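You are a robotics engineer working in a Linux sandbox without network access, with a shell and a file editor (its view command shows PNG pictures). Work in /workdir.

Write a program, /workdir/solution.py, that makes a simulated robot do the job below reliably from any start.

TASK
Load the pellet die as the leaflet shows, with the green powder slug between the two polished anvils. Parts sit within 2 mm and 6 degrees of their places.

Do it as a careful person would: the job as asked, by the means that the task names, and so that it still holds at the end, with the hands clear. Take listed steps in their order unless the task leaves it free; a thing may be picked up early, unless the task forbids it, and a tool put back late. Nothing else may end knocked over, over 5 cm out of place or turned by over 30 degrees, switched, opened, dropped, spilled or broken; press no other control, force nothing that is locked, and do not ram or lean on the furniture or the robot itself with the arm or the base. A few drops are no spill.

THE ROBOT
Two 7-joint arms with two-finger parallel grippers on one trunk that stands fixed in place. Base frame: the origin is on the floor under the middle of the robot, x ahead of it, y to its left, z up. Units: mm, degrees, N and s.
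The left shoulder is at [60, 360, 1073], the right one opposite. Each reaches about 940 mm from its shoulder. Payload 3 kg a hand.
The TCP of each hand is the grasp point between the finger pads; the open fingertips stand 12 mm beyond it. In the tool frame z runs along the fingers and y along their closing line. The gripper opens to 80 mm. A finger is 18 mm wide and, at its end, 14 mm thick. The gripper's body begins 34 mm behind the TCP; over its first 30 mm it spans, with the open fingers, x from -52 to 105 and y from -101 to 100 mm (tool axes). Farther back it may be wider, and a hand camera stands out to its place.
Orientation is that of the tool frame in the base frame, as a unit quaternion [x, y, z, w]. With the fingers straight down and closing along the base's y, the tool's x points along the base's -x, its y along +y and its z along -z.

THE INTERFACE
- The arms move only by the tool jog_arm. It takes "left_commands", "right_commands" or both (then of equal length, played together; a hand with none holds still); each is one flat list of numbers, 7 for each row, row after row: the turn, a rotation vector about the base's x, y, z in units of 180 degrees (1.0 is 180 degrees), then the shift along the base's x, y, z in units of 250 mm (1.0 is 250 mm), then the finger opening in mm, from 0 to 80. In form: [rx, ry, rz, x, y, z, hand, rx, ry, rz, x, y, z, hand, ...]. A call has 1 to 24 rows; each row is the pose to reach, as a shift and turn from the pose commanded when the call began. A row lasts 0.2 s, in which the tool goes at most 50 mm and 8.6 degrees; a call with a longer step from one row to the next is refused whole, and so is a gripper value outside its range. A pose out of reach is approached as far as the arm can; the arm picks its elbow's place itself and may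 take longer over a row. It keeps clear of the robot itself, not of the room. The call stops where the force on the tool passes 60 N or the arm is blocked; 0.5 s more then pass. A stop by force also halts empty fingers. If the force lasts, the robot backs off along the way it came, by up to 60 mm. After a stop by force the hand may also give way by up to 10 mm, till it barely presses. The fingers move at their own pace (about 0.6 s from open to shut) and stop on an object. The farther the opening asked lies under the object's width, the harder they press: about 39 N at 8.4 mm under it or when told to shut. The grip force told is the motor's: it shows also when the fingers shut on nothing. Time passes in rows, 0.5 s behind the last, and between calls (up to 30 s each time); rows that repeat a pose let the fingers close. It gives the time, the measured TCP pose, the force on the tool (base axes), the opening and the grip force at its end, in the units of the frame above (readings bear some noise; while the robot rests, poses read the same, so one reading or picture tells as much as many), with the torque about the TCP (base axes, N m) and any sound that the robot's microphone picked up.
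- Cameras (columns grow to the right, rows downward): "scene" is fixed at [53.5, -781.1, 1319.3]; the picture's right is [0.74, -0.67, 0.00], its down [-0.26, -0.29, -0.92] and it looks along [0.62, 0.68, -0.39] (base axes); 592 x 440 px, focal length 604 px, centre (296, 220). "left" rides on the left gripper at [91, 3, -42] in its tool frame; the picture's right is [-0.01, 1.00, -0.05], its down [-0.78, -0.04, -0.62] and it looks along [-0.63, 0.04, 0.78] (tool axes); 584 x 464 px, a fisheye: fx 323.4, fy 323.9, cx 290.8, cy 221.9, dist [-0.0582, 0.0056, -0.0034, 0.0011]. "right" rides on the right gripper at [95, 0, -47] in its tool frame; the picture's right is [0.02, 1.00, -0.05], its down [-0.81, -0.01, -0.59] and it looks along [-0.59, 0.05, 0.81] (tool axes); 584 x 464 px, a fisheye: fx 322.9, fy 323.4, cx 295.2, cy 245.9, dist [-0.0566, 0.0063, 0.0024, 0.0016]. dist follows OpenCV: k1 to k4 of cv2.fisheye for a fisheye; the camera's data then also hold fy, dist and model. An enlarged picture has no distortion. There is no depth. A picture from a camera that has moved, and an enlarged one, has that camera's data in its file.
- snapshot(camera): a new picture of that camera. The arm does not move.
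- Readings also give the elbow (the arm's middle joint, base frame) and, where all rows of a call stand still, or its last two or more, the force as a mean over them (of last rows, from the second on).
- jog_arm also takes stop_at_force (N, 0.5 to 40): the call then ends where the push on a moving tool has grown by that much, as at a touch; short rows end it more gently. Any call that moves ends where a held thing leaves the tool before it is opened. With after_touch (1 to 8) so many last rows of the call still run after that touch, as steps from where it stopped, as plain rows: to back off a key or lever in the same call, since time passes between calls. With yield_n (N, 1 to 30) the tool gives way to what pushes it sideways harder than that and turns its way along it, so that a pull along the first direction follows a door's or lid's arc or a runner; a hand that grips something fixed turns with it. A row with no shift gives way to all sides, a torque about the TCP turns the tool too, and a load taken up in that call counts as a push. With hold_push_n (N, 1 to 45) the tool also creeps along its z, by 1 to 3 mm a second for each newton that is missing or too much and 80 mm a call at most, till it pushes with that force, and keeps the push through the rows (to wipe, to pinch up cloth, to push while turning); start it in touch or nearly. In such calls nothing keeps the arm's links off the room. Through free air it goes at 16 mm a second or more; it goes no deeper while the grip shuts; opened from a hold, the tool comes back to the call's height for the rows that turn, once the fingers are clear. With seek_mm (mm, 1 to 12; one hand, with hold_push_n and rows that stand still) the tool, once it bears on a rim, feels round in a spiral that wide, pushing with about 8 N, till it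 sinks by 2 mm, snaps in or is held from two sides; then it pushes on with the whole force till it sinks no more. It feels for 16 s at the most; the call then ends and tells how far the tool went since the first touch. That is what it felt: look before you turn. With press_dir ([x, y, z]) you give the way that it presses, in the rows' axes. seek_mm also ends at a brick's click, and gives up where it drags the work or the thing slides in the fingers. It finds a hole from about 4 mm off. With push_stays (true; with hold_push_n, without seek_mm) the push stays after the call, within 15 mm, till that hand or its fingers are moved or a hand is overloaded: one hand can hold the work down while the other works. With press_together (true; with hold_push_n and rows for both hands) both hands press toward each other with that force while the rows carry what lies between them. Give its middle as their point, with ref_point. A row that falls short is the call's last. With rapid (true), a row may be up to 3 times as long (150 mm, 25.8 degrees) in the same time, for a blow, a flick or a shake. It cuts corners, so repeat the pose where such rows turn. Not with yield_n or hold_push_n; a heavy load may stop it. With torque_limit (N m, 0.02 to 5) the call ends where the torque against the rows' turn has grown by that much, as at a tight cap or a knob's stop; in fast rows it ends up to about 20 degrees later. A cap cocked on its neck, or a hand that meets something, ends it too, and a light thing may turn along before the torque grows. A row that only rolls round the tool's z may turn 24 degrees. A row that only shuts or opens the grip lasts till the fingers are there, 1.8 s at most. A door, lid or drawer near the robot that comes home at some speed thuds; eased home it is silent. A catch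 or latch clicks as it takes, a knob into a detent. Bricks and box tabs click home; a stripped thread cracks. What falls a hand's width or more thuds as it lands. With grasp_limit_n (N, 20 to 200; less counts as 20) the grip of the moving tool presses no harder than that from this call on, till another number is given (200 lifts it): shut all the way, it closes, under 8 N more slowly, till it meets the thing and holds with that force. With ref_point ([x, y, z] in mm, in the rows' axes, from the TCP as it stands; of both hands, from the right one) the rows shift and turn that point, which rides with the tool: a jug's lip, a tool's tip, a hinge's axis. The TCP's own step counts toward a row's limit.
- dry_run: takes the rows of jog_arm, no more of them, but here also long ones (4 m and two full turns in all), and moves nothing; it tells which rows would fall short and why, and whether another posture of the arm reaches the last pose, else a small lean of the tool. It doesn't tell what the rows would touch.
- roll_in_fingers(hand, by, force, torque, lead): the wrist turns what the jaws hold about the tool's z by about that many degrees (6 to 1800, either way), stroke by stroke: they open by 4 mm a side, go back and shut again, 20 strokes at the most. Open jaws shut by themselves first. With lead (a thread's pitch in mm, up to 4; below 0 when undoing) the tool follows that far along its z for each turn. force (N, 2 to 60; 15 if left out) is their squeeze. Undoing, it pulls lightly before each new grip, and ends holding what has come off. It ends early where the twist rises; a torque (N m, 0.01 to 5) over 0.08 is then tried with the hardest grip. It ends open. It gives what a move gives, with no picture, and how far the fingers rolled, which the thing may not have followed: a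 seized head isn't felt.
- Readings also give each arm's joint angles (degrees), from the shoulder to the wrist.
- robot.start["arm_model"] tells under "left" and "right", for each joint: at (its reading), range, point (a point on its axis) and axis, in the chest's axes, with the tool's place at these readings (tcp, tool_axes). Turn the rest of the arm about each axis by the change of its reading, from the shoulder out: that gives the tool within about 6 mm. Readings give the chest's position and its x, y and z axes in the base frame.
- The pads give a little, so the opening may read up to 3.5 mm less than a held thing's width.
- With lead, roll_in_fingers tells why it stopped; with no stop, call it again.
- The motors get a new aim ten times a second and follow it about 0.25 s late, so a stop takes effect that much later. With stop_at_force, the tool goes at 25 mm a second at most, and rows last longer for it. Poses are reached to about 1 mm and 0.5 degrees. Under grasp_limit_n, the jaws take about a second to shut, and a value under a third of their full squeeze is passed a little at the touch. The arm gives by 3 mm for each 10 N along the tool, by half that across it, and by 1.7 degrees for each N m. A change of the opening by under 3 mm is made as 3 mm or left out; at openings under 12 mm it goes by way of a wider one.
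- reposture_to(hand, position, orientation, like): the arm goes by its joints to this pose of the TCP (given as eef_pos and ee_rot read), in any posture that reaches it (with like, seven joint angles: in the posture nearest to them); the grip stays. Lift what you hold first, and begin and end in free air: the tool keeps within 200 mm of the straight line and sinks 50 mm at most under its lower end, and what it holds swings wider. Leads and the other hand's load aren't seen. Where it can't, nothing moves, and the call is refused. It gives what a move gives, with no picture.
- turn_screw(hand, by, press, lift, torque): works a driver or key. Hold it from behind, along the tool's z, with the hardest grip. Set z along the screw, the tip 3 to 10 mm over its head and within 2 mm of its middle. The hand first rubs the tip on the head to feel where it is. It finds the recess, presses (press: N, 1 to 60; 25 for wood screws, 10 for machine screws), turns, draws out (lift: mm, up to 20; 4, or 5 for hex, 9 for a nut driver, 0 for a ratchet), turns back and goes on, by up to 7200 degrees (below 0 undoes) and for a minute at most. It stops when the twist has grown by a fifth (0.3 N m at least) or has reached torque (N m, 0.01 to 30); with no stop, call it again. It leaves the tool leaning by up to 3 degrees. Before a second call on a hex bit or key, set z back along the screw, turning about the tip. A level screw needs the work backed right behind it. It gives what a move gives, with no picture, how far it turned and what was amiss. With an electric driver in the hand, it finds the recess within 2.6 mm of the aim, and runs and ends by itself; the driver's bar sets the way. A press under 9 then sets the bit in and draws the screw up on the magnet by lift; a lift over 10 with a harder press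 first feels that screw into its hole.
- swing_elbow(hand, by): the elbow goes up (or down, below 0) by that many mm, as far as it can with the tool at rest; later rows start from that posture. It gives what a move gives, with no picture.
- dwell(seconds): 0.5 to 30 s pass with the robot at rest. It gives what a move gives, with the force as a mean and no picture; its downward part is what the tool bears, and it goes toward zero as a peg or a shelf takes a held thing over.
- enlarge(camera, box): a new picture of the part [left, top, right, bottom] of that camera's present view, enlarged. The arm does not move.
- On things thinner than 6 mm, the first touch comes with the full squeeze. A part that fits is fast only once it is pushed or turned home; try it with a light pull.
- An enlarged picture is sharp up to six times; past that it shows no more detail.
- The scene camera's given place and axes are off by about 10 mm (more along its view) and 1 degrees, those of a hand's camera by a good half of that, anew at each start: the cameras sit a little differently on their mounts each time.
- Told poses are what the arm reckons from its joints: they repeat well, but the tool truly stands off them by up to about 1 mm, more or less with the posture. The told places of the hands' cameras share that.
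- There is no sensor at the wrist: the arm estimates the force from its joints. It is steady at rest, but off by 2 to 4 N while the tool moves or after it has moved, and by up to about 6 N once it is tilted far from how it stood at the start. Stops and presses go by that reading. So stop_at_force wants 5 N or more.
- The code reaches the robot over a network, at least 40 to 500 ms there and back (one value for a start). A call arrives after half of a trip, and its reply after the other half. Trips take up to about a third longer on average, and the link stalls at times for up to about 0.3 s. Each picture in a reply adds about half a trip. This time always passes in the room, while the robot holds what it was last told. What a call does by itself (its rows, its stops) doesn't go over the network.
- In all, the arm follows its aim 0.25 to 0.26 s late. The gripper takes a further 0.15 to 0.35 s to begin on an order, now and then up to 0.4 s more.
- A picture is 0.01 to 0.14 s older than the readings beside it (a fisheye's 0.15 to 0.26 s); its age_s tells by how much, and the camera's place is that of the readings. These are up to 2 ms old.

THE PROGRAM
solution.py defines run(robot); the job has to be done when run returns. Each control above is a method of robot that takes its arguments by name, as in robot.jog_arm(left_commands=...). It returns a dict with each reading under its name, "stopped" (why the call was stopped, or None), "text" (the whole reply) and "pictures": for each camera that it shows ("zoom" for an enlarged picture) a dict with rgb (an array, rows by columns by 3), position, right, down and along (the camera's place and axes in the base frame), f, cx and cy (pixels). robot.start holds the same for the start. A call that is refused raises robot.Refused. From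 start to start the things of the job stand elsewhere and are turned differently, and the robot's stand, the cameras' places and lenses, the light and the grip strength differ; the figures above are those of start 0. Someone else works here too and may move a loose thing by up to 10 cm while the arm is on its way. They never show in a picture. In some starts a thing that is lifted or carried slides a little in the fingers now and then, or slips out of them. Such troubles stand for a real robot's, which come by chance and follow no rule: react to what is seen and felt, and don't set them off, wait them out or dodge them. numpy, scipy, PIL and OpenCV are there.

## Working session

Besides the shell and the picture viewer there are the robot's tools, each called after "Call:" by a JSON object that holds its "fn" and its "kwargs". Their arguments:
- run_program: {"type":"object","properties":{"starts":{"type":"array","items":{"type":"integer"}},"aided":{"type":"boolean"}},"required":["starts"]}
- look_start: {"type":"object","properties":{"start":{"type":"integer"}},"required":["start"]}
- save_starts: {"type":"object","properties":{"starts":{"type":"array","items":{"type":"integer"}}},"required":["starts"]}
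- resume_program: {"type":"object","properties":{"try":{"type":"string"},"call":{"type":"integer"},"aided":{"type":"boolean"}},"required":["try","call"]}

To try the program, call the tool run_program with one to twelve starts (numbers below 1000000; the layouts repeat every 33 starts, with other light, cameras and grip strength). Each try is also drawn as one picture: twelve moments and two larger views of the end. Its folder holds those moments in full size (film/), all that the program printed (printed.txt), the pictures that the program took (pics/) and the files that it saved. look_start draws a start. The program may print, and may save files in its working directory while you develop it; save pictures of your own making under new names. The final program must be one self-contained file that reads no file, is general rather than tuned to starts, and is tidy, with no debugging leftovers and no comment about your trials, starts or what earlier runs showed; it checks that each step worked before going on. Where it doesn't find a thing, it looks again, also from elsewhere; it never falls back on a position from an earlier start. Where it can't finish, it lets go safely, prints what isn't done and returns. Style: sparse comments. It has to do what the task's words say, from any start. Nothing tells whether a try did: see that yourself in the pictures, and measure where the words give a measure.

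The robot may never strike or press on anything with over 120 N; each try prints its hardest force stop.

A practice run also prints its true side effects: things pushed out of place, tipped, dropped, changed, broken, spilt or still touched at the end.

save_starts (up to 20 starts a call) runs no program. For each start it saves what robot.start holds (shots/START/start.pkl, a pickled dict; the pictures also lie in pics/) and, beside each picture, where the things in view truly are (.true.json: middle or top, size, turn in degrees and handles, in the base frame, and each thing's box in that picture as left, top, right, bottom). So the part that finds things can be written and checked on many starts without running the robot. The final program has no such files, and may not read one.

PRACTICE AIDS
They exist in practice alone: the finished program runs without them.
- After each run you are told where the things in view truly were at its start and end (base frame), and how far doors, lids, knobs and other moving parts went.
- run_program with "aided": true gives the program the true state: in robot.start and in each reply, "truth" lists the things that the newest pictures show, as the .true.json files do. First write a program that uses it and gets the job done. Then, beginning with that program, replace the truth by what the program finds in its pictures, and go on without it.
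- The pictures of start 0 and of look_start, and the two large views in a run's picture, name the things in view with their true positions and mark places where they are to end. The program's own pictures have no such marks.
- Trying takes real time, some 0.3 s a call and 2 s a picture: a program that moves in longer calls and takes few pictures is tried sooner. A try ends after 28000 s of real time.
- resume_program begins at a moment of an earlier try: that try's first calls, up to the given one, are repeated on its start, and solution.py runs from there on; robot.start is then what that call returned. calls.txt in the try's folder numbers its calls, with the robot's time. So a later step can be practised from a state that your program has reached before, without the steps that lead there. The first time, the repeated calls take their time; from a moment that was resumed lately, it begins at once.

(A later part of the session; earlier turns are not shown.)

```bash
cd /workdir && ls runs | tail -20 && cat runs/069_start248/out.txt | tail -80
```

```text
060_start124
060_start128
060_start130
060_start131
066_start122
067_start122
068_start106
068_start109
068_start112
068_start113
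068_start120
068_start130
069_start206
069_start209
069_start231
069_start234
069_start248
069_start269
069_start288
069_start299
835 #171 weigh plunger 0.580 ERR[-0.7 -0.1 1.4]
835 #171 route [643.3 228.9 1059.1 181.4 0.0 0.0] [646.0 -12.5 1059.1 178.3 0.0 0.0] gap 99.00 7 [645.2 62.5 1059.1] 1059.1 1059.1 0 [24.4 9.2 -12.4 108.7 2.3 62.2 12.6]
838 #172 weigh die 0.561 ERR[-1.3 0.2 1.4]
838 #172 weigh small ring 0.703 ERR[0.2 -1.0 0.6] yaw 13
838 #172 weigh plunger 0.554 ERR[-0.7 -0.1 0.4]
838 #172 route [646.0 -12.5 1059.1 178.3 0.0 0.0] [556.1 160.6 1059.1 172.3 0.0 0.0] gap 99.00 7 [590.7 94.1 1059.1] 1059.1 1059.1 0 [37.3 27.0 -6.2 82.7 2.9 70.5 29.1]
841 #172 settle miss [-0.7 0.4 -0.2 -0.2 -0.2 -0.0]
842 #172 settle miss [0.8 0.2 -0.0 -0.2 -0.2 -0.0]
843 #172 settle miss [0.1 0.8 -0.2 -0.2 -0.2 -0.0]
843 #173 weigh die 0.539 ERR[-1.3 0.2 0.4]
843 #173 weigh small ring 0.696 ERR[0.2 -1.0 0.6] yaw 13
843 #173 weigh plunger 0.592 ERR[-1.7 -0.1 1.4]
843 #173 route [556.1 161.6 1059.1 172.3 0.0 0.0] [735.8 162.1 1059.1 177.7 0.0 0.0] gap 99.00 7 [660.8 161.9 1059.1] 1059.1 1059.1 0 [31.1 -1.7 -9.2 122.4 -0.4 59.0 14.2]
847 #174 weigh die 0.533 ERR[-1.3 0.2 0.4]
847 #174 weigh small ring 0.705 ERR[0.2 -1.0 0.6] yaw 13
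847 #174 weigh plunger 0.555 ERR[-1.7 -0.1 1.4]
847 #174 route [735.8 162.1 1059.1 177.7 0.0 0.0] [647.4 -89.4 996.3 173.2 0.0 0.0] gap 67.14 7 [672.2 -18.6 996.3] 1059.1 1059.1 0 [24.1 29.3 -10.2 79.6 5.2 71.5 11.0]
851 #175 die [683.1 -93.6 844.7] share 0.915 moved [1.0 -0.1 -0.0] ERR[-0.4 0.1 1.4]
851 #175 seated anvil share 0.691 colour 0.000 [3.1 -0.5 0.1 0.0 0.0] ERR[3.2 -1.0 28.7]
851 #175 route [647.4 -89.4 996.3 173.2 0.0 0.0] [699.9 -62.9 996.3 61.3 0.0 0.0] gap 17.33 7 [647.4 -89.4 996.3] 996.3 996.3 0 [41.3 39.3 -5.5 72.2 3.8 68.6 28.9]
856 #176 die [682.3 -93.6 844.4] share 0.894 moved [-0.8 -0.1 -0.3] ERR[-1.1 0.1 1.1]
856 #176 seated anvil share 0.707 colour 0.000 [-1.5 -2.8 0.1 0.0 -0.0] ERR[-2.2 -3.4 28.4]
856 #176 route [699.9 -62.9 996.3 61.3 0.0 0.0] [641.7 160.7 1170.0 175.2 0.0 0.0] gap 39.37 7 [660.6 88.1 1170.0] 996.3 1170.0 0 [26.3 47.4 12.5 59.0 -9.5 74.4 -81.6]
862 #177 route [641.7 160.7 1170.0 175.2 0.0 0.0] [641.5 227.2 1065.0 181.2 0.0 0.0] gap 99.00 7 [641.7 160.7 1065.0] 1170.0 1170.0 0 [26.9 9.7 -8.7 91.6 1.5 78.8 12.9]
865 #178 route [641.5 227.2 1065.0 181.2 0.0 0.0] [645.3 84.6 1065.0 185.6 0.0 0.0] gap 99.00 7 [643.3 159.5 1065.0] 1065.0 1065.0 0 [23.1 8.8 -10.7 108.4 1.8 63.0 12.7]
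868 #179 route [645.3 84.6 1065.0 185.6 0.0 0.0] [646.5 -14.9 1058.0 178.1 0.0 0.0] gap 99.00 7 [645.6 60.1 1058.0] 1065.0 1065.0 0 [33.4 17.7 -9.3 96.1 3.1 66.4 28.9]
870 #180 route [646.5 -14.9 1058.0 178.1 0.0 0.0] [647.2 30.1 973.0 181.5 0.0 0.0] gap 62.16 7 [646.5 -14.9 973.0] 1058.0 1058.0 0 [36.8 27.4 -5.3 82.3 2.8 70.4 29.2]
873 #181 novelties [[[-45.1 195.8 9.7] 0.571] [[194.5 22.0 -0.3] 0.373] [[203.5 -127.8 -0.3] 0.333] [[75.5 364.0 -0.3] 0.332]]
873 #181 find anvil [46.0 23.1 22.7 20.9] ERR[-0.8 -0.9 -0.8] tilt 180
873 #181 route [647.2 30.1 973.0 181.5 0.0 0.0] [611.5 125.9 1014.1 137.3 0.0 0.0] gap 60.52 7 [637.7 55.6 1014.1] 973.0 1014.1 0 [34.4 27.1 -5.9 95.5 3.4 57.5 28.4]
878 #182 route [611.5 125.9 1014.1 137.3 0.0 0.0] [616.3 74.1 1014.1 233.3 0.0 0.0] gap 99.00 7 [611.5 125.9 1014.1] 1014.1 1014.1 0 [23.7 11.9 -0.7 111.7 0.2 56.4 -19.8]
882 #183 fallen [55.8 33.2 33.2 35.9 35.5 37.4 39.3 36.9 36.9 38.1 36.5 36.3 34.3 34.5 33.7 33.8 37.0 35.2 35.4]
882 #183 SEARCH anvil share 0.970 [637.8 103.6 853.9 -0.8 -0.4] ERR[-0.2 -0.3 -0.0] tilt 180
882 #183 PLAN anvil 0.112 left [637.8 103.6 853.9 0.0 0.0] lean 0 yaws 177.4 173.2 0 None
882 #183 route [616.3 74.1 1014.1 233.3 0.0 0.0] [637.8 103.6 904.0 177.4 0.0 0.0] gap 20.58 7 [616.3 74.1 904.0] 1014.1 1014.1 0 [35.6 16.4 -9.1 105.7 2.9 57.9 78.5]
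887 #184 inspect anvil [637.4 103.7 854.9 -0.0 -0.0] share 0.957 moved [-0.4 0.2 1.1] ERR[-0.6 -0.3 1.0] tilt 180
892 #184 gripped 18.60 39.00 20.11
894 #185 load anvil share 0.882 True moved [-0.1 -0.1 -0.3 -0.1 -0.1] 18.60 39.00 ERR[-0.9 -0.3 0.7] tilt 180
894 #185 route [637.4 103.7 892.6 177.4 0.0 0.0] [682.6 -93.5 961.6 173.2 0.0 0.0] gap 7.24 7 [665.8 -20.4 961.6] 892.6 961.6 0 [26.4 26.9 -2.7 109.0 1.8 44.0 20.1]
898 #186 load anvil share 0.859 True moved [-0.3 0.1 0.3 -0.1 0.0] 18.60 38.80 ERR[-1.2 -0.7 1.3] tilt 180
898 #186 die [683.0 -93.5 845.0] share 0.896 moved [0.7 0.1 0.6] ERR[-0.4 0.2 1.7]
902 #186 lowered None [-0.4 0.1 0.6 0.1 -0.0 0.1] [-0.500 0.900 -1.100] 18.50 39.00
906 #187 die [683.1 -93.6 845.0] share 0.916 moved [0.1 -0.1 -0.1] ERR[-0.4 0.1 1.6]
906 #187 seated anvil share 0.897 colour 1.000 [-0.1 -0.2 0.2 -0.0 -0.0] ERR[0.0 -0.8 1.0] tilt 180
906 #187 route [683.6 -93.6 961.9 173.2 0.0 0.0] [647.8 84.8 1059.1 185.8 0.0 0.0] gap 29.93 7 [662.5 11.3 1059.1] 961.9 1059.1 0 [35.5 49.2 0.9 60.0 -0.6 70.8 29.5]
911 #188 route [647.8 84.8 1059.1 185.8 0.0 0.0] [644.0 227.5 1059.1 181.3 0.0 0.0] gap 99.00 7 [646.0 152.5 1059.1] 1059.1 1059.1 0 [29.7 18.2 -5.2 95.9 1.7 66.0 29.7]
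914 #189 board [680.6 158.5 854.1] 92.00 [298.9 142.5] 0.912 [[682.0 159.0 855.0] -88.00 [298.0 141.0] 0]
914 #189 weigh die 0.502 ERR[-1.4 1.1 1.6]
914 #189 weigh small ring 0.701 ERR[0.2 -1.0 -0.4] yaw 13
914 #189 weigh plunger 0.576 ERR[-1.7 -0.1 1.4]
914 #189 PLAN plunger 0.081 left [711.3 67.9 854.1 0.0 0.0] lean 0 yaws 185.2 181.3 0 None
914 #189 route [644.0 227.5 1059.1 181.3 0.0 0.0] [711.3 67.9 938.7 185.2 0.0 0.0] gap 20.57 7 [682.2 137.0 938.7] 1059.1 1059.1 0 [21.4 9.4 -9.0 108.4 1.5 62.4 12.9]
917 #190 inspect plunger [712.5 67.7 854.3 0.0 -0.0] share 0.974 moved [1.2 -0.2 0.2] ERR[-0.5 -0.3 0.6]
922 #190 gripped 20.20 39.00 20.11
924 #191 load plunger share 0.940 True moved [0.0 -0.3 0.2 0.2 -0.2] 20.20 38.90 ERR[0.2 -0.3 0.6]
924 #191 route [712.5 67.7 914.6 185.2 0.0 0.0] [682.2 -92.4 988.3 181.3 0.0 0.0] gap 13.99 7 [696.1 -18.7 988.3] 914.6 988.3 0 [28.6 38.9 -5.6 85.2 4.2 56.1 26.7]
928 #192 load plunger share 0.941 True moved [-0.1 0.2 0.1 0.0 -0.2] 20.20 39.40 ERR[-0.2 -0.5 1.3]
928 #192 die [682.8 -93.8 845.1] share 0.939 moved [0.8 -1.2 0.1] ERR[-0.6 -0.1 1.7]
931 #192 lowered None [-0.3 0.2 0.5 -0.1 0.0 0.1] [-0.100 -1.300 -3.40] 20.20 38.60
934 #193 die [682.9 -93.7 845.0] share 0.913 moved [0.1 0.1 -0.1] ERR[-0.5 -0.0 1.7]
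934 #193 seated plunger share 0.915 colour 1.000 [-0.3 -0.1 0.2 0.0 -0.0] ERR[-0.3 -0.9 0.9]
934 #193 route [683.0 -93.7 988.3 181.3 0.0 0.0] [648.2 85.0 1059.1 185.8 0.0 0.0] gap 9.34 7 [662.6 11.4 1059.1] 988.3 1059.1 0 [37.4 48.1 -2.3 58.2 1.8 73.7 36.5]
937 #194 route [648.2 85.0 1059.1 185.8 0.0 0.0] [643.2 227.7 1059.1 181.3 0.0 0.0] gap 99.00 7 [645.8 152.7 1059.1] 1059.1 1059.1 0 [29.9 18.2 -5.5 96.1 1.9 65.8 29.6]
940 #195 board [681.0 158.4 854.1] 91.50 [299.5 142.8] 0.931 [[682.0 159.0 855.0] -88.00 [298.0 141.0] 0]
940 #195 weigh die 0.506 ERR[-1.5 1.0 2.7]
940 #195 weigh small ring 0.712 ERR[0.2 -1.0 -0.4] yaw 13
940 #195 PLAN small ring 0.115 left [642.2 187.0 862.1 0.0 0.0] lean 0 yaws 184.8 181.3 0 None
940 #195 route [643.2 227.7 1059.1 181.3 0.0 0.0] [642.2 187.0 901.2 184.8 0.0 0.0] gap 20.52 7 [643.2 227.7 901.2] 1059.1 1059.1 0 [21.5 9.2 -9.2 108.7 1.7 62.1 12.8]
943 #196 inspect small ring [642.7 187.4 862.3 -0.0 0.0] share 0.827 moved [0.5 0.4 0.2] ERR[0.7 -0.6 0.8] yaw 13
948 #196   touch 0 0.000 34 33.80 1.400
951 #196   in air 33.80 1.100
951 #197 load small ring share 0.935 True moved [0.4 -0.2 -0.6 -0.1 -0.0] 33.80 1.100 ERR[0.9 -0.6 0.4] yaw 13
951 #197 route [642.7 187.4 882.9 184.8 0.0 0.0] [681.2 -92.5 995.4 181.3 0.0 0.0] gap 9.49 7 [671.0 -18.2 995.4] 949.1 995.4 0 [25.1 24.7 -8.9 114.8 5.8 40.8 17.4]
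956 #198 load small ring share 0.896 True moved [-0.2 0.0 -0.1 0.4 0.1] 33.80 1.000 ERR[-0.1 -0.6 1.0] yaw 9
956 #198 die [683.2 -93.6 844.9] share 0.927 moved [1.3 -0.9 -0.1] ERR[-0.3 0.1 1.6]
962 #198 lowered None [-0.1 -0.3 0.1 -0.1 -0.0 -0.3] [-0.700 0.100 0.000] 33.80 1.200
965 #199 die [683.0 -93.8 845.2] share 0.927 moved [-0.2 -0.2 0.3] ERR[-0.4 -0.1 1.9]
965 #199 seated small ring share 0.934 colour 0.625 [0.3 0.2 -0.2 -0.0 -0.0] ERR[0.3 -0.6 0.6] yaw 7
965 #199 route [682.7 -93.3 995.4 181.3 0.0 0.0] [359.9 400.0 1203.0 180.0 0.0 0.0] gap 16.27 7 [401.0 337.2 1203.0] 995.4 1203.0 0 [37.5 48.2 -2.4 56.9 1.6 75.2 36.7]
972 #199 cpu 69.15 MB 441
```

```bash
cd /workdir && wc -l dev/src/*.py && cat dev/src/e_job.py
```

```text
  160 dev/src/a_head.py
  245 dev/src/b_vision.py
  217 dev/src/c_arm.py
  325 dev/src/d_bench.py
  722 dev/src/e_job.py
   50 dev/src/shim.py
 1719 total
Plan = namedtuple('Plan', 'cost arm part grip pick_yaw place_yaw spot', defaults=[None] * 6)
Righting = namedtuple('Righting', 'cost arm grip hold release')
# Holds on a fallen part: how far along it, and how far the fingers are turned off its axis.
SQUARE_HOLDS = [(.78, 0), (.95, 0)]
SKEW_HOLDS = [(.97 if abs(skew) < 40 else .85 if abs(skew) < 60 else .5, skew) for skew in range(-80, 91, 10)]
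DETOUR_COST = 5


def shortfall(margin, wanted):
    """A cost that grows as a margin shrinks and is endless once it is used up."""
    return np.where(margin > 0, np.clip(1 - margin / wanted, 0, 1) ** 2, np.inf)


def cheapest(plans):
    return min(plans, key=lambda plan: plan.cost, default=Plan(np.inf))


class Job:
    def __init__(self, robot):
        self.robot, self.bench = robot, Bench()
        self.arms = [Arm(robot, side) for side in ('left', 'right')]
        self.arm, self.attempted, self.first_pictures = None, None, []
        self.load = self.held_by = self.offset = self.source_yaw = None

    # Moving about

    def free(self, waypoints, obstacles):
        poses = path(waypoints, 12)
        if (self.arm.spare_reach(poses) < 2).any():
            return -99
        gap = self.arm.clearance(poses, self.arm.opening, obstacles).min()
        if self.bench.grounded(poses, self.arm.opening)[1:].any():
            gap = min(gap, -2)
        if self.load:
            name, k = self.load.name, self.bench.scale
            middles = (poses[:, :3] + orientation(poses) @ self.offset + HEIGHT[name] * k / 2 * UP)[:, None]
            beside = apart(obstacles, middles) - RADIUS[name] * k
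            level = abs(obstacles[:, 2] - middles[..., 2]) - HEIGHT[name] * k / 2 - 6 * (name in RINGS)
            gap = min(gap, (np.maximum(beside, level) - obstacles[:, 3]).min(initial=99))
        return gap

    def route(self, start, goal):
        """The lowest simple way to the goal that keeps clear of everything."""
        obstacles, best = self.bench.obstacles(self.load), (-9, None)
        wanted = min(7, *(self.free([pose], obstacles) - .5 for pose in (start, goal)))
        inward = unit((self.arm.shoulder - goal[:3]) * [1, 1, 0])
        middle = start[:3] if self.bench.board is None else self.bench.board
        vias = [goal[:3] + unit((start - goal)[:3] * [1, 1, 0]) * min(75, apart(start, goal)),
                goal[:3], start[:3], (start + goal)[:3] / 2, middle, middle + 120 * inward, self.arm.rest[:3]]
        heights = self.bench.level + np.array([0, 70, 105, 140, 190, 330])
        for via, floor, ceiling, turn in itertools.product(vias, heights, heights[[5, 4, 2]], range(3)):
            first = max(start[2], floor)
            second = max(goal[2], min(first, ceiling))
            waypoints = [start, np.r_[start[:2], first, start[3:]],
                         np.r_[via[:2], first, (goal if turn == 0 else start)[3:]],
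                         np.r_[via[:2], second, (start if turn == 1 else goal)[3:]],
                         np.r_[goal[:2], second, goal[3:]], goal]
            gap = self.free(waypoints, obstacles)
            if gap > best[0]:
                best = gap, waypoints
            if gap >= max(wanted, 0):
                break
        #D say('route', start, goal, 'gap', best[0], wanted, via, first, second, turn, np.array(self.arm.joints))
        if best[0] < -1:
            raise Setback('there is no free way for the hand')
        return best[1]

    def travel(self, goal, waypoints=None):
        for _ in range(4):
            why = self.arm.follow(path(waypoints or self.route(self.arm.pose, goal), 30 if self.load else 45))
            if not why:
                return self.arm.settle(goal)
            if not self.load or 'left the tool' not in why:
                break
            self.check_load()
            waypoints = None
        raise Setback('the hand was stopped on its way')

    def use(self, arm):
        if arm is not self.arm:
            self.arm, = (other for other in self.arms if other is not arm)
            self.travel(self.arm.rest)
            self.arm.unwind()
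            self.arm = arm
        for turn in (-40, 40, -80, 0):
            if not arm.calibrated:
                arm.calibrate()
            if arm.calibrated:
                return
            self.travel(arm.rest + [100, 0, 0, turn, 0, 0])
        raise Setback('the hand camera could not be calibrated')

    # Looking

    def stand_over(self, spot, height, turn, plumb=False):
        """Brings the camera across the board from the spot, or plumb over it, as well as the arm can."""
        arm, bench = self.arm, self.bench
        inward = unit((arm.shoulder - spot[:3]) * [1, 1, 0])
        pulls, yaws = (a.ravel() for a in np.meshgrid(np.arange(0, 330, 20), bearing(-inward) + arm.twists[::2]))
        positions = spot[:3] + pulls[:, None] * inward + (-80 if plumb else 35) * heading(yaws)
        poses = np.c_[positions[:, :2], 0 * yaws + bench.level + height, yaws, np.zeros((len(yaws), 2))]
        if self.load:
            poses[:, 4] = arm.pose[4]
        askew = abs(wrapped(yaws - bearing(bench.board_axes[:, 1]) - turn, 180))
        cost = askew / 25 + abs(wrapped(yaws - bearing(inward))) / 120 + abs(yaws - arm.pose[3]) / 500
        cost += pulls / (8 if plumb else 50) + shortfall(arm.spare_reach(poses) - 5, 10)
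        cost += 3 * shortfall(arm.clearance(poses, arm.opening, bench.obstacles()) - 5, 15)
        self.travel(poses[cost.argmin()])

    def look_at(self, spot, height=215, turn=0):
        self.stand_over(spot, height, turn)
        return self.arm.top_view()

    def look_over_board(self, turn=0):
        along = self.bench.board_axes[:, 0]
        along = along * np.sign((self.arm.pose[:3] - self.bench.board) @ along + 1e-6)
        return [self.look_at(self.bench.board + way * along, turn=turn) for way in (70, -70)]

    def beside_die(self):
        bench = self.bench
        along = bench.board_axes[:, 0]
        return bench.die[:3] + 80 * along * np.sign((bench.board - bench.die[:3]) @ along)

    def explore(self, turn):
        """Finds the board, the foot, the parts' scale and the leaflet."""
        bench = self.bench
        self.use(self.arms[0])
        arm = self.arm
        for x, y in ((560, 150), (400, 0), (600, -50), (560, 330)):
            self.travel(np.array([x, y, BENCH_GUESS + 350, 180., 0, 0]))
            if bench.find_board([arm.top_view()]):
                break
        else:
            raise Setback('the parts board was not found')
        overview = [self.look_at(bench.board, 320, turn)]
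        bench.find_board(overview)
        views = self.look_over_board(turn)
        bench.find_level(views)
        if not (bench.find_board(overview) and bench.find_foot(views + overview)):
            raise Setback('the die foot was not found')
        zooms, midway = [], (bench.board + bench.die[:3]) / 2
        for spot, height in ((self.beside_die(), 215), (midway, 130), (bench.board, 215)):
            views.append(self.look_at(spot, height, turn))
            zooms.append(arm.zoom(bench.die[:3] + 20 * UP, 55))
            if not len(bench.leaflet):
                bench.find_leaflet(views[-1:])
        foot = bench.shape('foot')
        die, _ = foot.fit(views, bench.die, rise=5, stretch=.03)
        die, share = foot.fit(zooms, die, rise=5, stretch=.03, reaches=(5, 4, 3, 2, 2))
        #D say('foot', die, share, foot.scale, err('foot', die, foot.scale), 'level', bench.level, k_truth())
        if share < .4:
            bench.die = None
            raise Setback('the die foot was not seen clearly')
        bench.die, bench.scale, bench.level = die, foot.scale, die[2]
        bench.find_board(overview)
        bench.find_leaflet(views[2:] + overview)
        self.first_pictures = [(view.stand, view.smooth) for view in overview + views[:4]]

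    def survey(self, turn):
        """Looks where everything stands now, and from farther afield if something is missing."""
        bench = self.bench
        self.arm.opening = 80
        views = self.look_over_board(turn)
        self.arm.unwind()
        bench.find_board(views, known_size=True)
        across = bench.board_axes[:, 1]
        for spot in (None, self.beside_die(), bench.board + 90 * across, bench.board - 90 * across):
            if spot is not None:
                views.append(self.look_at(spot, turn=turn))
            die_found = bench.find_die(views)
            bench.find_parts(views)
            if die_found and not bench.missing():
                return
        if not die_found:
            raise Setback('the die was not found')

    def search(self, name, turn):
        """Takes the first pictures again and looks closely at what is new in them."""
        bench, pairs = self.bench, []
        self.use(self.arms[0])
        self.arm.opening = 80
        for stand, picture in self.first_pictures:
            with contextlib.suppress(Setback):
                self.travel(stand)
                pairs.append((picture, bench.unexplained(self.arm.top_view())))
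        spots = bench.novelties(pairs)
        if pairs:
            spots.append(bench.find(name, [new for _, new in pairs], bench.vacant_cells(name), 2)[1][:3])
        for spot in spots:
            zooms = []
            for aside in (-50, 50):
                self.stand_over(spot, 170, turn + aside)
                zooms.append(self.arm.zoom(spot + 12 * UP, HEIGHT[name] / 2 + 28))
            pose, share = bench.shape(name).locate_fallen(zooms, spot)
            #D say('SEARCH', name, 'share', share, pose, err(name, pose, bench.scale)); [mark(z, bench.shape(name), pose) for z in zooms]
            if share > .55 and bench.colour_share(name, zooms, pose[None, :3], pose)[0] > .25:
                return bench.parts.append(Part(name, pose if tilt(pose) > 6 else upright(pose)))
            bench.doubts.append(spot)

    def inspect(self, part):
        """Measures a loose part from close by."""
        shape, k = self.bench.shape(part.name), self.bench.scale
        size = np.hypot(RADIUS[part.name], HEIGHT[part.name] / 2) * k
        view = self.arm.zoom(self.bench.middle(part.name, part.pose), size + 16)
        if part.name in RINGS:
            pose, share = shape.locate_ring(view, part.pose, 16, 10)
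        else:
            pose, share = shape.locate(view, part.pose, 8)
        #D say('inspect', part.name, pose, 'share', share, 'moved', pose[:3] - part.pose[:3], err(part.name, pose, k)); mark(view, shape, pose)
        if share < (.4 if tilt(pose) > FALLEN else .55):
            self.bench.doubt(part)
            raise Setback(f'the {part.name} is not where it was seen')
        part.pose = pose

    def footing(self, name, pose):
        """The point of a part that is aimed: its underside, or for a ring where that would be if level."""
        return pose[:3] + (attitude(pose) @ UP - UP) * HEIGHT[name] * self.bench.scale / 2 * (name in RINGS)

    def check_load(self, view=None):
        """Measures where the carried part sits in the fingers and hides it in the view."""
        arm, name, k = self.arm, self.load.name, self.bench.scale
        shape, pose = self.bench.shape(name), upright(arm.from_tool(self.offset))
        if view is None:
            view = arm.zoom(self.bench.middle(name, pose), np.hypot(RADIUS[name], HEIGHT[name] / 2) * k + 14)
        held = arm.squeeze > 4 and arm.width > self.held_by.width - 3.5
        if name in RINGS:
            found, share = shape.locate_ring(view, pose, 8, 10)
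            if not self.held_by.aside:
                held = share > .6 and np.linalg.norm(self.footing(name, found) - pose[:3]) < 4.5
        else:
            found, share = shape.fit([view], pose, 1, .5)
            if share < .7:
                pads = orientation(arm.pose * [0, 0, 0, 1, 0, 0])
                slides = grid((4, 0, 12), 2 * view.pixel_size(pose)) @ pads.T - 9 * UP
                other = shape.fit([view], shape.search([view], pose, slides, 1.5)[0], 1, 1)
                found, share = best_fit([(found, share), other])
        #D say('load', name, 'share', share, held, 'moved', found - pose, arm.width, arm.squeeze, err(name, found, k)); mark(view, shape, found)
        if not held:
            self.bench.parts.remove(self.load)
            self.load = None
            raise Setback(f'the {name} slipped out of the fingers')
        if share > .55:
            hand = arm.measured()
            self.offset = (self.footing(name, found) - hand[:3]) @ orientation(hand)
            pose = found
        view.hide(self.bench.hull(name, pose))

    # Planning

    def grips(self, step, part, cramped):
        """The large ring is taken by its wall, so that it stays round; all else across its width."""
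        k = self.bench.scale
        if step.name == 'large ring':
            tips, aside = step.tips - .6 * part.misses, (RADIUS[step.name] - RING_WALL / 2 - .5) * k
            return [Grip(lean, max(.3, tips - abs(lean) / 6) * k, RING_WALL * k, side * aside)
                    for lean in LEANS for side in (-1, 1)]
        tips = max(step.tips, HEIGHT[step.name] * .9 - 4) if cramped else step.tips
        return [Grip(lean, tips * k, 2 * RADIUS[step.name] * k, 0) for lean in (ALL_LEANS if cramped else LEANS)]

    def headroom(self, step):
        return (HEIGHT[step.name] - step.tips) * self.bench.scale + 22

    def options(self, arm, step, grip, part, place, only_yaw=None):
        """For each yaw, the cost of working on the part at this place, or at the die if there is none."""
        bench, k = self.bench, self.bench.scale
        if place is None:
            place, rises = bench.die, np.linspace(step.release, step.hover, 3) * k
            obstacles = bench.obstacles(part, die=False)
        else:
            rises = np.array([0, self.headroom(step)])
            obstacles = bench.obstacles(part, die=not (step.name in RINGS and bench.on_die(place)))
        yaws = bearing(place[:3] - arm.shoulder) + arm.twists
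        if only_yaw is not None:
            yaws = only_yaw + np.array([-360, 0, 360])
        poses = grip.pose(place, yaws) + rises[:, None, None] * RISE
        cost = 2 * shortfall(arm.spare_reach(poses).min(0) - 6, 25)
        cost[bench.grounded(poses[0], grip.width + 10)] = np.inf
        if np.isfinite(cost).any():
            obstacles = obstacles[apart(obstacles, place) < 300]
            gaps = arm.clearance(poses.reshape(-1, 6), grip.width + 10, obstacles)
            cost += 6 * shortfall(gaps.reshape(len(rises), -1).min(0), 10)
            target = place[:3] + (rises[0] + HEIGHT[step.name] * k / 2) * UP
            sight = unit(arm.camera(poses[-1])[0] - target)
            ahead = np.maximum((obstacles[:, :3] - target) @ sight.T, 0)
            aside = np.linalg.norm(obstacles[:, None, :3] - target - ahead[..., None] * sight, axis=-1)
            cost += 3 * shortfall(aside.min(0, initial=99) + .1, RADIUS[step.name] + 3)
< truncated lines 294-433 >
...t - 3 * UP)
        self.held_by, self.source_yaw = self.held_by._replace(lean=plan.release[4]), plan.release[3]
        self.set_down(part.pose, self.source_yaw)
        self.bench.parts.remove(part)

    def lift_lightly(self, plan):
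        """No finger fits into the small ring and a squeeze flattens it, so it is held by a mere touch.

        The jaws move in whole millimetres; the rest is tuned by trying other diameters of the ring.
        """
        arm, part, grip = self.arm, plan.part, plan.grip
        opening = .975 * grip.width
        for attempt in range(40):
            hold = grip.pose(part.pose, plan.pick_yaw + wrapped(attempt * 9.9, 26))
            if self.free([hold], self.bench.obstacles(part)) < 0:
                continue
            if arm.pose[2] > hold[2] + 15:
                self.descend(hold)
            arm.move(hold, rest=1)
            arm.grip(opening)
            #D say('  touch', attempt, hold[3] - plan.pick_yaw, arm.opening, arm.width, arm.squeeze)
            if .3 < arm.squeeze < 2:
                self.take(part, grip, hold)
                arm.move(hold + 8 * RISE, 1)
                #D say('  in air', arm.width, arm.squeeze)
                if arm.squeeze < 1.4:
                    return self.check_load()
                self.load = None
                arm.move(hold + RISE, 2, stop_at_force=8)
            else:
                opening += -.3 if arm.squeeze < 1 else .3 * (arm.squeeze < 20)
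            arm.grip(grip.width + 8)
        raise Setback(f'the {part.name} could not be lifted')

    def rocking(self, grip, part, yaw, side):
        """Hand poses that tilt a ring about the rim of its pedestal, then slide it down that slope.

        The ring bears the grip only while it is pressed down, and slides only as that press eases.
        """
        hold = grip.pose(upright(self.footing(part.name, part.pose)), yaw)
        pivot = part.pose[:3] + side * .38 * grip.width * orientation(hold)[:, 1]
        rolls, slides = np.arange(13), np.r_[[0] * 8, 1, 2, 5, 8, 12]
        poses = hold + np.outer(rolls, [0, 0, 0, 0, 0, side])
        levers = (hold[:3] - pivot) @ orientation(hold) + np.outer(slides, [0, side, 0])
        poses[:, :3] = pivot + (orientation(poses) @ levers[..., None])[..., 0] + np.outer(slides / 5 - 1.4, UP)
        return poses

    def tip_ring(self, step, part):
        """Tips the large ring on its post, so that one side of its wall stands free."""
        bench = self.bench
        grip = Grip(0, 1.7, 2 * RADIUS[part.name] * bench.scale, 0)
        inward = unit(bench.board - part.pose[:3]) + tilt(part.pose) / 12 * downhill(part.pose)
        inward = unit(inward + (part.origin - part.pose[:3]) / 18)

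        def costs(arm, side):
            yaws, cost = self.options(arm, step, grip, part, part.pose)
            ends = np.array([self.rocking(grip, part, yaw, side)[-1] for yaw in yaws])
            cost += 6 * shortfall(arm.clearance(ends, grip.width + 8, bench.obstacles(part)), 10)
            return yaws, cost + shortfall(arm.spare_reach(ends), 25) - 3 * side * heading(yaws - 90) @ inward
        arm, side, yaw = self.choose(part.name, (-1, 1), costs)
        self.descend(self.approach(step, part, grip, yaw))
        arm.grip(grip.width - 5)
        arm.follow(self.rocking(grip, part, yaw, side))
        #D say('tipped', arm.width, arm.squeeze, arm.readings[arm.side + '_ft_force']); _S['tipped'] = [arm.squeeze, (arm.readings['stopped'] or '')[11:18]]
        arm.grip(grip.width + 8)
        arm.move(arm.pose + 16 * RISE, 5)
        part.pose, part.misses = upright(part.pose[:3] + 8 * side * heading(yaw - 90)), 0
        arm.settle(grip.pose(part.pose, yaw) + 35 * RISE)
        self.inspect(part)

    def aim(self, position, yaw):
        """The hand's pose that brings the load's underside to the position."""
        pose = np.array([0, 0, 0, yaw, self.held_by.lean, 0.])
        pose[:3] = position[:3] - orientation(pose) @ self.offset
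        return pose

    def let_go(self):
        self.arm.grip(self.held_by.width + 9)
        self.load = None

    def clings(self, part):
        """Whether a ring that was let go has come along on the inner finger; it is then held again."""
        if self.held_by.aside:
            self.arm.grip(WALL_OPENING, gently=True)
            #D say('CLINGS' if self.arm.squeeze > 6 else 'clings', self.arm.width, self.arm.squeeze)
            self.load = part if self.arm.squeeze > 6 else None
        return self.load is part

    def set_down(self, spot, yaw):
        """Puts the load down; a ring that clings is levered off by pressing with the hand leaned."""
        arm, part, grip = self.arm, self.load, self.held_by
        for lean in (0, 9, -9, 13, -13):
            rest = grip._replace(lean=grip.lean + lean).pose(upright(spot), yaw)
            if lean and self.free([rest], self.bench.obstacles(part)) < 0:
                continue
            self.travel(self.aim(spot[:3] + 24 * UP, yaw))
            self.check_load()
            rest = rest if grip.aside else self.aim(spot, yaw)
            arm.move(rest, 2, rest=1, stop_at_force=8)
            part.pose, part.misses = upright(spot), 0
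            self.let_go()
            if lean:
                arm.move(arm.pose - 14 * RISE, 2, rest=2)
                #D say('touched down', lean, arm.measured() - rest, arm.readings[arm.side + '_ft_force'])
            arm.move(self.aim(spot[:3] + 40 * UP, yaw), 10)
            if not self.clings(part):
                return
        raise Setback(f'the {part.name} sticks to a finger')

    def shed_ring(self, step):
        """A ring that is nowhere to be seen may hang on a fingertip; it is stood on the board and toppled off."""
        arm, grip = self.arm, Grip(0, 12, 70, 0)
        choices = [(*self.options(arm, step, grip, None, spot), spot) for spot in self.bench.free_spots(30)]
        yaws, cost, spot = min(choices, key=lambda choice: choice[1].min())
        #D say('SHED', cost.min(), spot)
        if np.isfinite(cost).any():
            low = grip.pose(spot, yaws[cost.argmin()])
            self.travel(low + 70 * RISE)
            arm.move(low + 9 * RISE, 6, rest=1)
            arm.grip(56)
            arm.move(low, 3, opening=44, rest=2)
            arm.grip(80)

    def see_die(self, view, *covers):
        bench = self.bench
        shape = Shape([*covers, *bench.layers], bench.scale, len(covers))
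        die, share = shape.locate(view, bench.die, 7)
        #D say('die', die[:3], 'share', share, 'moved', die[:3] - bench.die[:3], err('foot', die, bench.scale)); mark(view, shape, die)
        if share > .4:
            bench.die = die
        return share > .4

    def insert(self, step, plan):
        arm, bench, k, yaw = self.arm, self.bench, self.bench.scale, plan.place_yaw

        def over_die(height):
            return self.aim(bench.die[:3] + height * k * UP, yaw)
        for _ in range(5):
            self.travel(over_die(step.hover))
            before = bench.die
            middle, top = .4 * (step.entry - 15) + .6 * step.hover, step.hover + HEIGHT[step.name]
            view = arm.zoom(bench.die[:3] + middle * k * UP, (top - step.entry) / 2 + 34)
            self.check_load(view)
            if not self.see_die(view):
                views = [arm.top_view(), self.look_at(self.beside_die(), 190)]
                if not bench.find_die(views):
                    raise Setback('the die was not found')
            if apart(bench.die, before) > 4:
                yaws, cost = self.options(arm, step, plan.grip, self.load, None)
                if not np.isfinite(cost).any():
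                    raise Setback('the die has been moved out of reach')
                yaw = yaws[(cost + abs(yaws - yaw) / 100).argmin()]
                continue
            arm.settle(over_die(step.entry + (8 if step.name in RINGS else 4)))
            goal = over_die(step.release)
            why = arm.move(goal, 2.5 if step.name == 'small ring' else 1.5, rest=1, stop_at_force=10)
            #D say('lowered', why, arm.measured() - goal, arm.readings[arm.side + '_ft_force'], arm.width, arm.squeeze)
            if arm.measured()[2] - goal[2] > (1.5 if why else 2) and step.name not in RINGS:
                arm.follow([arm.pose] * 2, hold_push_n=8, seek_mm=2, press_dir=[0, 0, -1])
                #D say('SEEK', arm.measured() - goal, arm.readings[arm.side + '_ft_force']); print(arm.readings['text'][-700:], file=_S['f'])
            if arm.measured()[2] - goal[2] < 2 or step.name in RINGS:
                self.let_go()
                arm.move(np.r_[arm.pose[:2], over_die(step.hover)[2], goal[3:]], 8, rest=1)
                if self.clings(plan.part):
                    raise Setback(f'the {step.name} sticks to a finger')
                return bench.parts.remove(plan.part)
            arm.move(over_die(step.hover), 5)
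        raise Setback(f'the {step.name} would not go in')

    def stroke_down(self, step, ring):
        """Frees the small ring where it hangs askew: a finger draws its high side outward, then down."""
        die, k = self.bench.die, self.bench.scale
        step = step._replace(hover=step.hover + 5, release=step.seat + 9)

        def costs(arm, grip):
            yaws, cost = self.options(arm, step, grip, None, None)
            return yaws, cost + 6 * (heading(yaws) @ downhill(ring)) ** 2 + (grip.lean / 10) ** 2
        grips = [Grip(lean, 0, 2 * RADIUS['plunger'] * k + 3.5, 0) for lean in LEANS]
        arm, grip, yaw = self.choose(step.name, grips, costs)
        top, entry, bottom = (grip.pose(die, yaw) + z * k * RISE for z in (step.hover, step.entry, step.release))
        self.travel(top)
        for narrower, height in ((12, 8.5), (9, 6), (6, 3.5), (3, 1.5)):
            arm.grip(grip.width - narrower)
            arm.move(entry + height * RISE, 1.5, rest=1, stop_at_force=8)
        arm.grip(grip.width)
        arm.move(bottom, 2.5, stop_at_force=12)
        #D say('STROKE', arm.measured() - bottom)
        arm.move(top, 8, opening=45)

    def seated(self, step, view):
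        bench, k, layer = self.bench, self.bench.scale, (step.name, step.seat)
        if not self.see_die(view, layer):
            return False
        shape = Shape([*bench.layers, layer], k, len(bench.layers))
        pose, share = shape.locate(view, bench.die, 1, .3)
        colour = bench.colour_share(step.name, [view], bench.die[None, :3] + step.seat * k * UP)[0]
        #D say('seated', step.name, 'share', share, 'colour', colour, pose - bench.die, err(step.name, pose + np.r_[step.seat * k * UP, 0, 0], k)); mark(view, shape, pose)
        in_place = share > (.45 if step.name == 'slug' else .6) and np.linalg.norm((pose - bench.die)[:3]) < 1.6
        return in_place and (colour > .6 or step.name in RINGS)

    def confirm(self, step, turns=(None, 0, 50, -50)):
        """Whether the part is seen in its seat, from where the hand is or else from other sides."""
        bench, k = self.bench, self.bench.scale
        top = max(step.seat + HEIGHT[step.name], step.entry)
        for turn in turns:
            if turn is not None:
                self.stand_over(bench.die, top + 80, turn, plumb=step.name == 'slug')
            elif step.name == 'slug':
                continue
            middle = bench.die[:3] + (step.seat + top) / 2 * k * UP
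            view = self.arm.zoom(middle, 56)
            if self.seated(step, view):
                return True
            if step.name in RINGS:
                ring, share = bench.find_on_shaft(step, view)
                #D say('ASKEW', ring - bench.die, share, err(step.name, ring, k))
                if share > .5 and step.name == 'small ring':
                    self.stroke_down(step, ring)
                elif share > .5:
                    bench.parts.append(Part(step.name, ring))
                    break
        return False

    def recover(self):
        """Puts back what is in the hand and gets the open hand clear."""
        arm = self.arm
        if self.load:
            try:
                self.set_down(self.load.pose, self.source_yaw)
            except Setback:
                if self.load:
                    arm.move(np.r_[arm.pose[:2], self.bench.level + 14, arm.pose[3:]], 3, stop_at_force=8)
                    self.let_go()
        if arm.squeeze > 2:
            arm.grip(arm.width + 10)
        if arm.pose[2] < self.bench.level + 100:
            arm.move(arm.pose + 40 * RISE, 10)

    def advance(self, step, turn):
        """Moves the step's part to the die or a stage toward it, and tells whether it is in its seat."""
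        if self.bench.die is None:
            self.explore(turn)
        self.survey(turn)
        if step is self.attempted and step.name in self.bench.missing() and self.confirm(step, (turn, turn + 50)):
            return True
        for name in self.bench.missing():
            if name == 'large ring':
                self.shed_ring(step)
            elif name not in RINGS:
                self.search(name, turn)
        if step.name in self.bench.missing():
            raise Setback(f'the {step.name} was not found')
        for part in self.bench.parts:
            ungraspable = tilt(part.pose) < TIPPED or part.misses > 1
            if part.name == 'large ring' and self.bench.on_post(part.pose) and ungraspable:
                self.tip_ring(step, part)
                if tilt(part.pose) < TIPPED:
                    return False
            if part.name == step.name and tilt(part.pose) > FALLEN:
                self.stand_up(step, part)
                return False
        plan = self.plan(step)
        self.use(plan.arm)
        self.pick(step, plan)
        if plan.spot is not None:
            self.set_down(plan.spot, plan.place_yaw)
            return False
        self.attempted = step
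        self.insert(step, plan)
        return self.confirm(step)

    def complete(self, step):
        for turn in (0, 0, 0, 25, -25, 0, 45, -45) * 3:
            try:
                if self.advance(step, turn):
                    self.bench.layers.append((step.name, step.seat))
                    self.bench.doubts.clear()
                    return True
            except (Setback, self.robot.Refused, ValueError) as trouble:
                print(f'Trying again: {trouble}.')
                #D say('SETBACK', trouble); isinstance(trouble, Setback) or _tb.print_exc(file=_S['f'])
                with contextlib.suppress(self.robot.Refused):
                    self.recover()
        return False

    def run(self):
        left = [step.name for step in itertools.dropwhile(self.complete, STEPS)]
        print(f'Not put in: {", ".join(left)}.' if left else 'The die is loaded.')
        try:
            self.travel(self.arm.rest)
        except Setback as trouble:
            print(f'The hand may not be clear: {trouble}.')


def run(robot):
    #D return debug_run(robot)
    Job(robot).run()
```

```bash
cd /workdir && grep -v -e route -e settle -e weigh runs/069_start248/out.txt | awk '{n=substr($2,2)+0; if (n>=48 && n<=112) print}' | cut -c1-260 | head -90
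```

```text
258 #48 find anvil [13.8 13.4 13.2 12.8] ERR[80.3 106.4 0.2] tilt 90
262 #49 find anvil [18.9 13.2 12.9 12.7] ERR[60.8 43.8 -3.8] tilt 90
266 #50 find anvil [13.2 12.7 12.2 12.0] ERR[2.8 356.3 -3.8] tilt 90
270 #51 die [683.2 -93.6 844.9] share 0.908 moved [0.6 0.2 0.1] ERR[-0.3 0.1 1.5]
270 #51 seated anvil share 0.727 colour 0.000 [3.3 -0.3 0.1 -0.0 0.0] ERR[3.4 -0.8 28.8]
275 #52 die [682.3 -93.9 844.3] share 0.890 moved [-0.9 -0.3 -0.6] ERR[-1.2 -0.2 0.9]
275 #52 seated anvil share 0.684 colour 0.000 [-1.6 -2.8 0.1 0.0 -0.0] ERR[-2.3 -3.7 28.2]
292 #57 novelties [[[-1.1 47.1 -0.2] 0.741] [[75.6 364.2 -0.2] 0.693] [[74.9 394.2 -0.2] 0.544] [[66.4 334.0 9.8] 0.430]]
292 #57 find anvil [48.5 27.7 27.4 25.3] ERR[1.1 -3.8 -1.8] tilt 90
301 #59 fallen [61.7 48.9 57.0 56.8 53.4 52.8 37.3 35.8 32.3 36.1 46.0 56.1 62.0 58.4 48.2 38.9 31.2 33.9 42.7]
301 #59 SEARCH anvil share 0.743 [680.1 -50.6 854.2 -87.0 -32.9] ERR[-0.8 -1.1 -0.3] tilt 90
301 #59 STAND anvil 11.46 right [680.1 -50.6 854.2 -87.0 -32.9] 22.18 [674.5 -34.0 861.0 270.7 40.0 0.0] [634.4 29.1 871.9 361.6 37.0 0.0]
315 #59 mount right [2.0 -0.8 -2.8 0.1 -0.2 -0.3] 0.897
321 #60 inspect anvil [680.4 -50.6 854.7 -87.0 -32.9] share 0.689 moved [0.3 0.0 0.6] ERR[-0.5 -1.0 0.3] tilt 90
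326 #60 gripped 20.60 38.90 22.18
327 #61 load anvil share 0.287 True moved [0.1 4.0 0.7 -0.2 -0.0] 20.60 38.80 ERR[-0.4 -5.2 9.3] tilt 90
336 #62 load anvil share 0.302 True moved [-1.9 0.2 1.6 0.6 -0.2] 20.50 38.70 ERR[7.2 0.1 10.1] tilt 93
356 #64 board [680.0 159.8 854.1] 92.00 [299.4 143.2] 0.924 [[682.0 159.0 855.0] -88.00 [298.0 141.0] 0]
356 #64 find anvil [29.3 17.2 16.2 14.4] ERR[0.5 0.4 0.2] tilt 90
361 #65 find anvil [35.8 16.4 15.6 13.9] ERR[0.5 0.4 0.2] tilt 90
361 #65 PLAN anvil 0.029 right [641.5 31.4 854.1 0.0 0.0] lean 0 yaws 169.5 166.8 0 None
364 #66 inspect anvil [642.4 32.9 853.7 -0.0 0.0] share 0.362 moved [0.9 1.5 -0.4] ERR[1.4 1.9 -2.2] tilt 90
364 #66 SETBACK the anvil is not where it was seen
375 #68 board [680.1 159.4 854.1] 92.00 [299.6 143.0] 0.922 [[682.0 159.0 855.0] -88.00 [298.0 141.0] 0]
390 #72 die [683.0 -92.8 844.2] share 0.865 moved [-0.3 0.1 -0.1] ERR[-0.5 0.9 0.8]
390 #72 seated anvil share 0.750 colour 0.250 [2.8 1.4 0.1 -0.0 0.0] ERR[2.8 1.6 28.1]
394 #73 die [682.6 -92.9 844.0] share 0.853 moved [-0.4 -0.2 -0.2] ERR[-0.9 0.7 0.6]
394 #73 seated anvil share 0.776 colour 0.125 [1.8 3.2 0.1 -0.0 0.0] ERR[1.4 3.2 27.9]
416 #78 novelties [[[73.9 360.1 0.1] 0.681] [[-14.9 36.8 20.4] 0.506] [[77.8 390.3 0.1] 0.418] [[64.9 329.8 10.1] 0.373]]
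416 #78 find anvil [29.4 26.9 25.2 24.8] ERR[288.2 -59.5 -24.8]
425 #80 fallen [19.7 27.8 25.5 21.0 21.3 20.8 16.3 16.0 22.0 23.7 23.1 23.5 22.6 19.4 15.7 15.8 14.6 22.0 27.9]
425 #80 SEARCH anvil share 0.184 [731.5 267.4 847.0 -6.0 98.8] ERR[98.4 236.9 -18.2] tilt 90
436 #82 fallen [39.2 32.4 30.9 32.0 31.0 32.7 33.8 41.5 41.1 38.8 32.2 26.5 28.0 31.5 31.3 31.0 32.8 36.9 36.5]
436 #82 SEARCH anvil share 0.341 [680.6 -68.7 873.0 -87.7 30.0] ERR[0.2 31.9 -5.4]
446 #84 fallen [19.8 27.2 30.6 29.3 24.0 17.4 14.6 15.6 20.9 23.7 23.0 23.9 23.3 21.6 18.0 15.7 16.9 22.2 25.8]
446 #84 SEARCH anvil share 0.207 [734.1 304.3 864.2 4.3 103.8] ERR[100.9 273.0 -1.8] tilt 90
454 #86 fallen [29.6 33.0 28.5 28.3 28.8 28.4 30.3 32.4 32.0 32.7 35.5 36.2 35.6 33.5 35.1 38.1 41.1 36.6 38.3]
454 #86 SEARCH anvil share 0.351 [969.8 -162.4 854.4 -60.7 -64.0] ERR[281.0 -63.8 -23.4]
454 #86 SETBACK the anvil was not found
462 #88 board [681.1 159.4 854.1] 92.00 [297.5 141.1] 0.892 [[682.0 159.0 855.0] -88.00 [298.0 141.0] 0]
476 #92 die [683.2 -93.7 844.4] share 0.911 moved [0.6 0.3 0.4] ERR[-0.3 0.0 1.1]
476 #92 seated anvil share 0.679 colour 0.000 [3.0 -1.3 0.1 0.0 0.0] ERR[3.1 -1.9 28.4]
479 #93 die [683.2 -93.4 845.1] share 0.882 moved [0.0 0.3 0.7] ERR[-0.2 0.3 1.8]
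479 #93 seated anvil share 0.732 colour 0.250 [2.9 1.3 0.1 -0.0 0.0] ERR[3.1 1.0 29.1]
496 #98 novelties [[[64.8 340.2 9.0] 0.561] [[93.8 371.2 -1.0] 0.533] [[72.4 410.5 -1.0] 0.450] [[63.8 370.2 9.0] 0.418]]
496 #98 find anvil [26.4 25.4 24.8 24.0] ERR[280.4 17.1 -27.8]
506 #100 fallen [22.4 30.5 30.8 22.7 19.5 17.1 16.5 17.9 24.4 25.7 25.0 25.1 23.7 15.5 15.4 15.4 17.4 19.6 26.9]
506 #100 SEARCH anvil share 0.173 [747.8 230.3 863.0 -3.7 79.4] ERR[114.7 199.6 0.5] tilt 90
516 #102 fallen [19.7 19.1 20.0 19.1 18.0 21.3 19.8 18.9 21.1 22.2 24.2 24.0 22.4 19.9 18.4 18.3 17.6 19.7 18.7]
516 #102 SEARCH anvil share 0.176 [758.6 256.5 857.3 -89.7 -3.2] ERR[117.3 233.6 -6.7] tilt 90
525 #104 fallen [36.3 35.8 35.1 32.6 26.4 18.1 16.9 18.8 25.0 31.2 33.4 32.4 26.8 20.8 15.0 15.5 16.2 21.4 29.9]
525 #104 SEARCH anvil share 0.269 [731.1 300.4 848.3 -3.0 90.4] ERR[98.1 269.6 -15.7] tilt 90
534 #106 fallen [30.2 31.3 28.2 23.4 22.4 23.8 24.9 26.0 27.9 38.0 38.6 35.8 31.3 24.1 25.3 27.2 31.2 34.4 33.8]
534 #106 SEARCH anvil share 0.315 [960.1 -94.0 859.7 -100.5 17.2] ERR[278.4 6.8 -19.9]
534 #106 SETBACK the anvil was not found
544 #108 board [680.1 158.4 854.1] 91.50 [298.5 142.2] 0.901 [[682.0 159.0 855.0] -88.00 [298.0 141.0] 0]
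556 #112 die [683.1 -93.6 844.7] share 0.913 moved [0.9 -0.2 -0.4] ERR[-0.3 0.1 1.4]
556 #112 seated anvil share 0.673 colour 0.000 [3.1 -0.5 0.1 0.0 0.0] ERR[3.2 -1.1 28.7]
```

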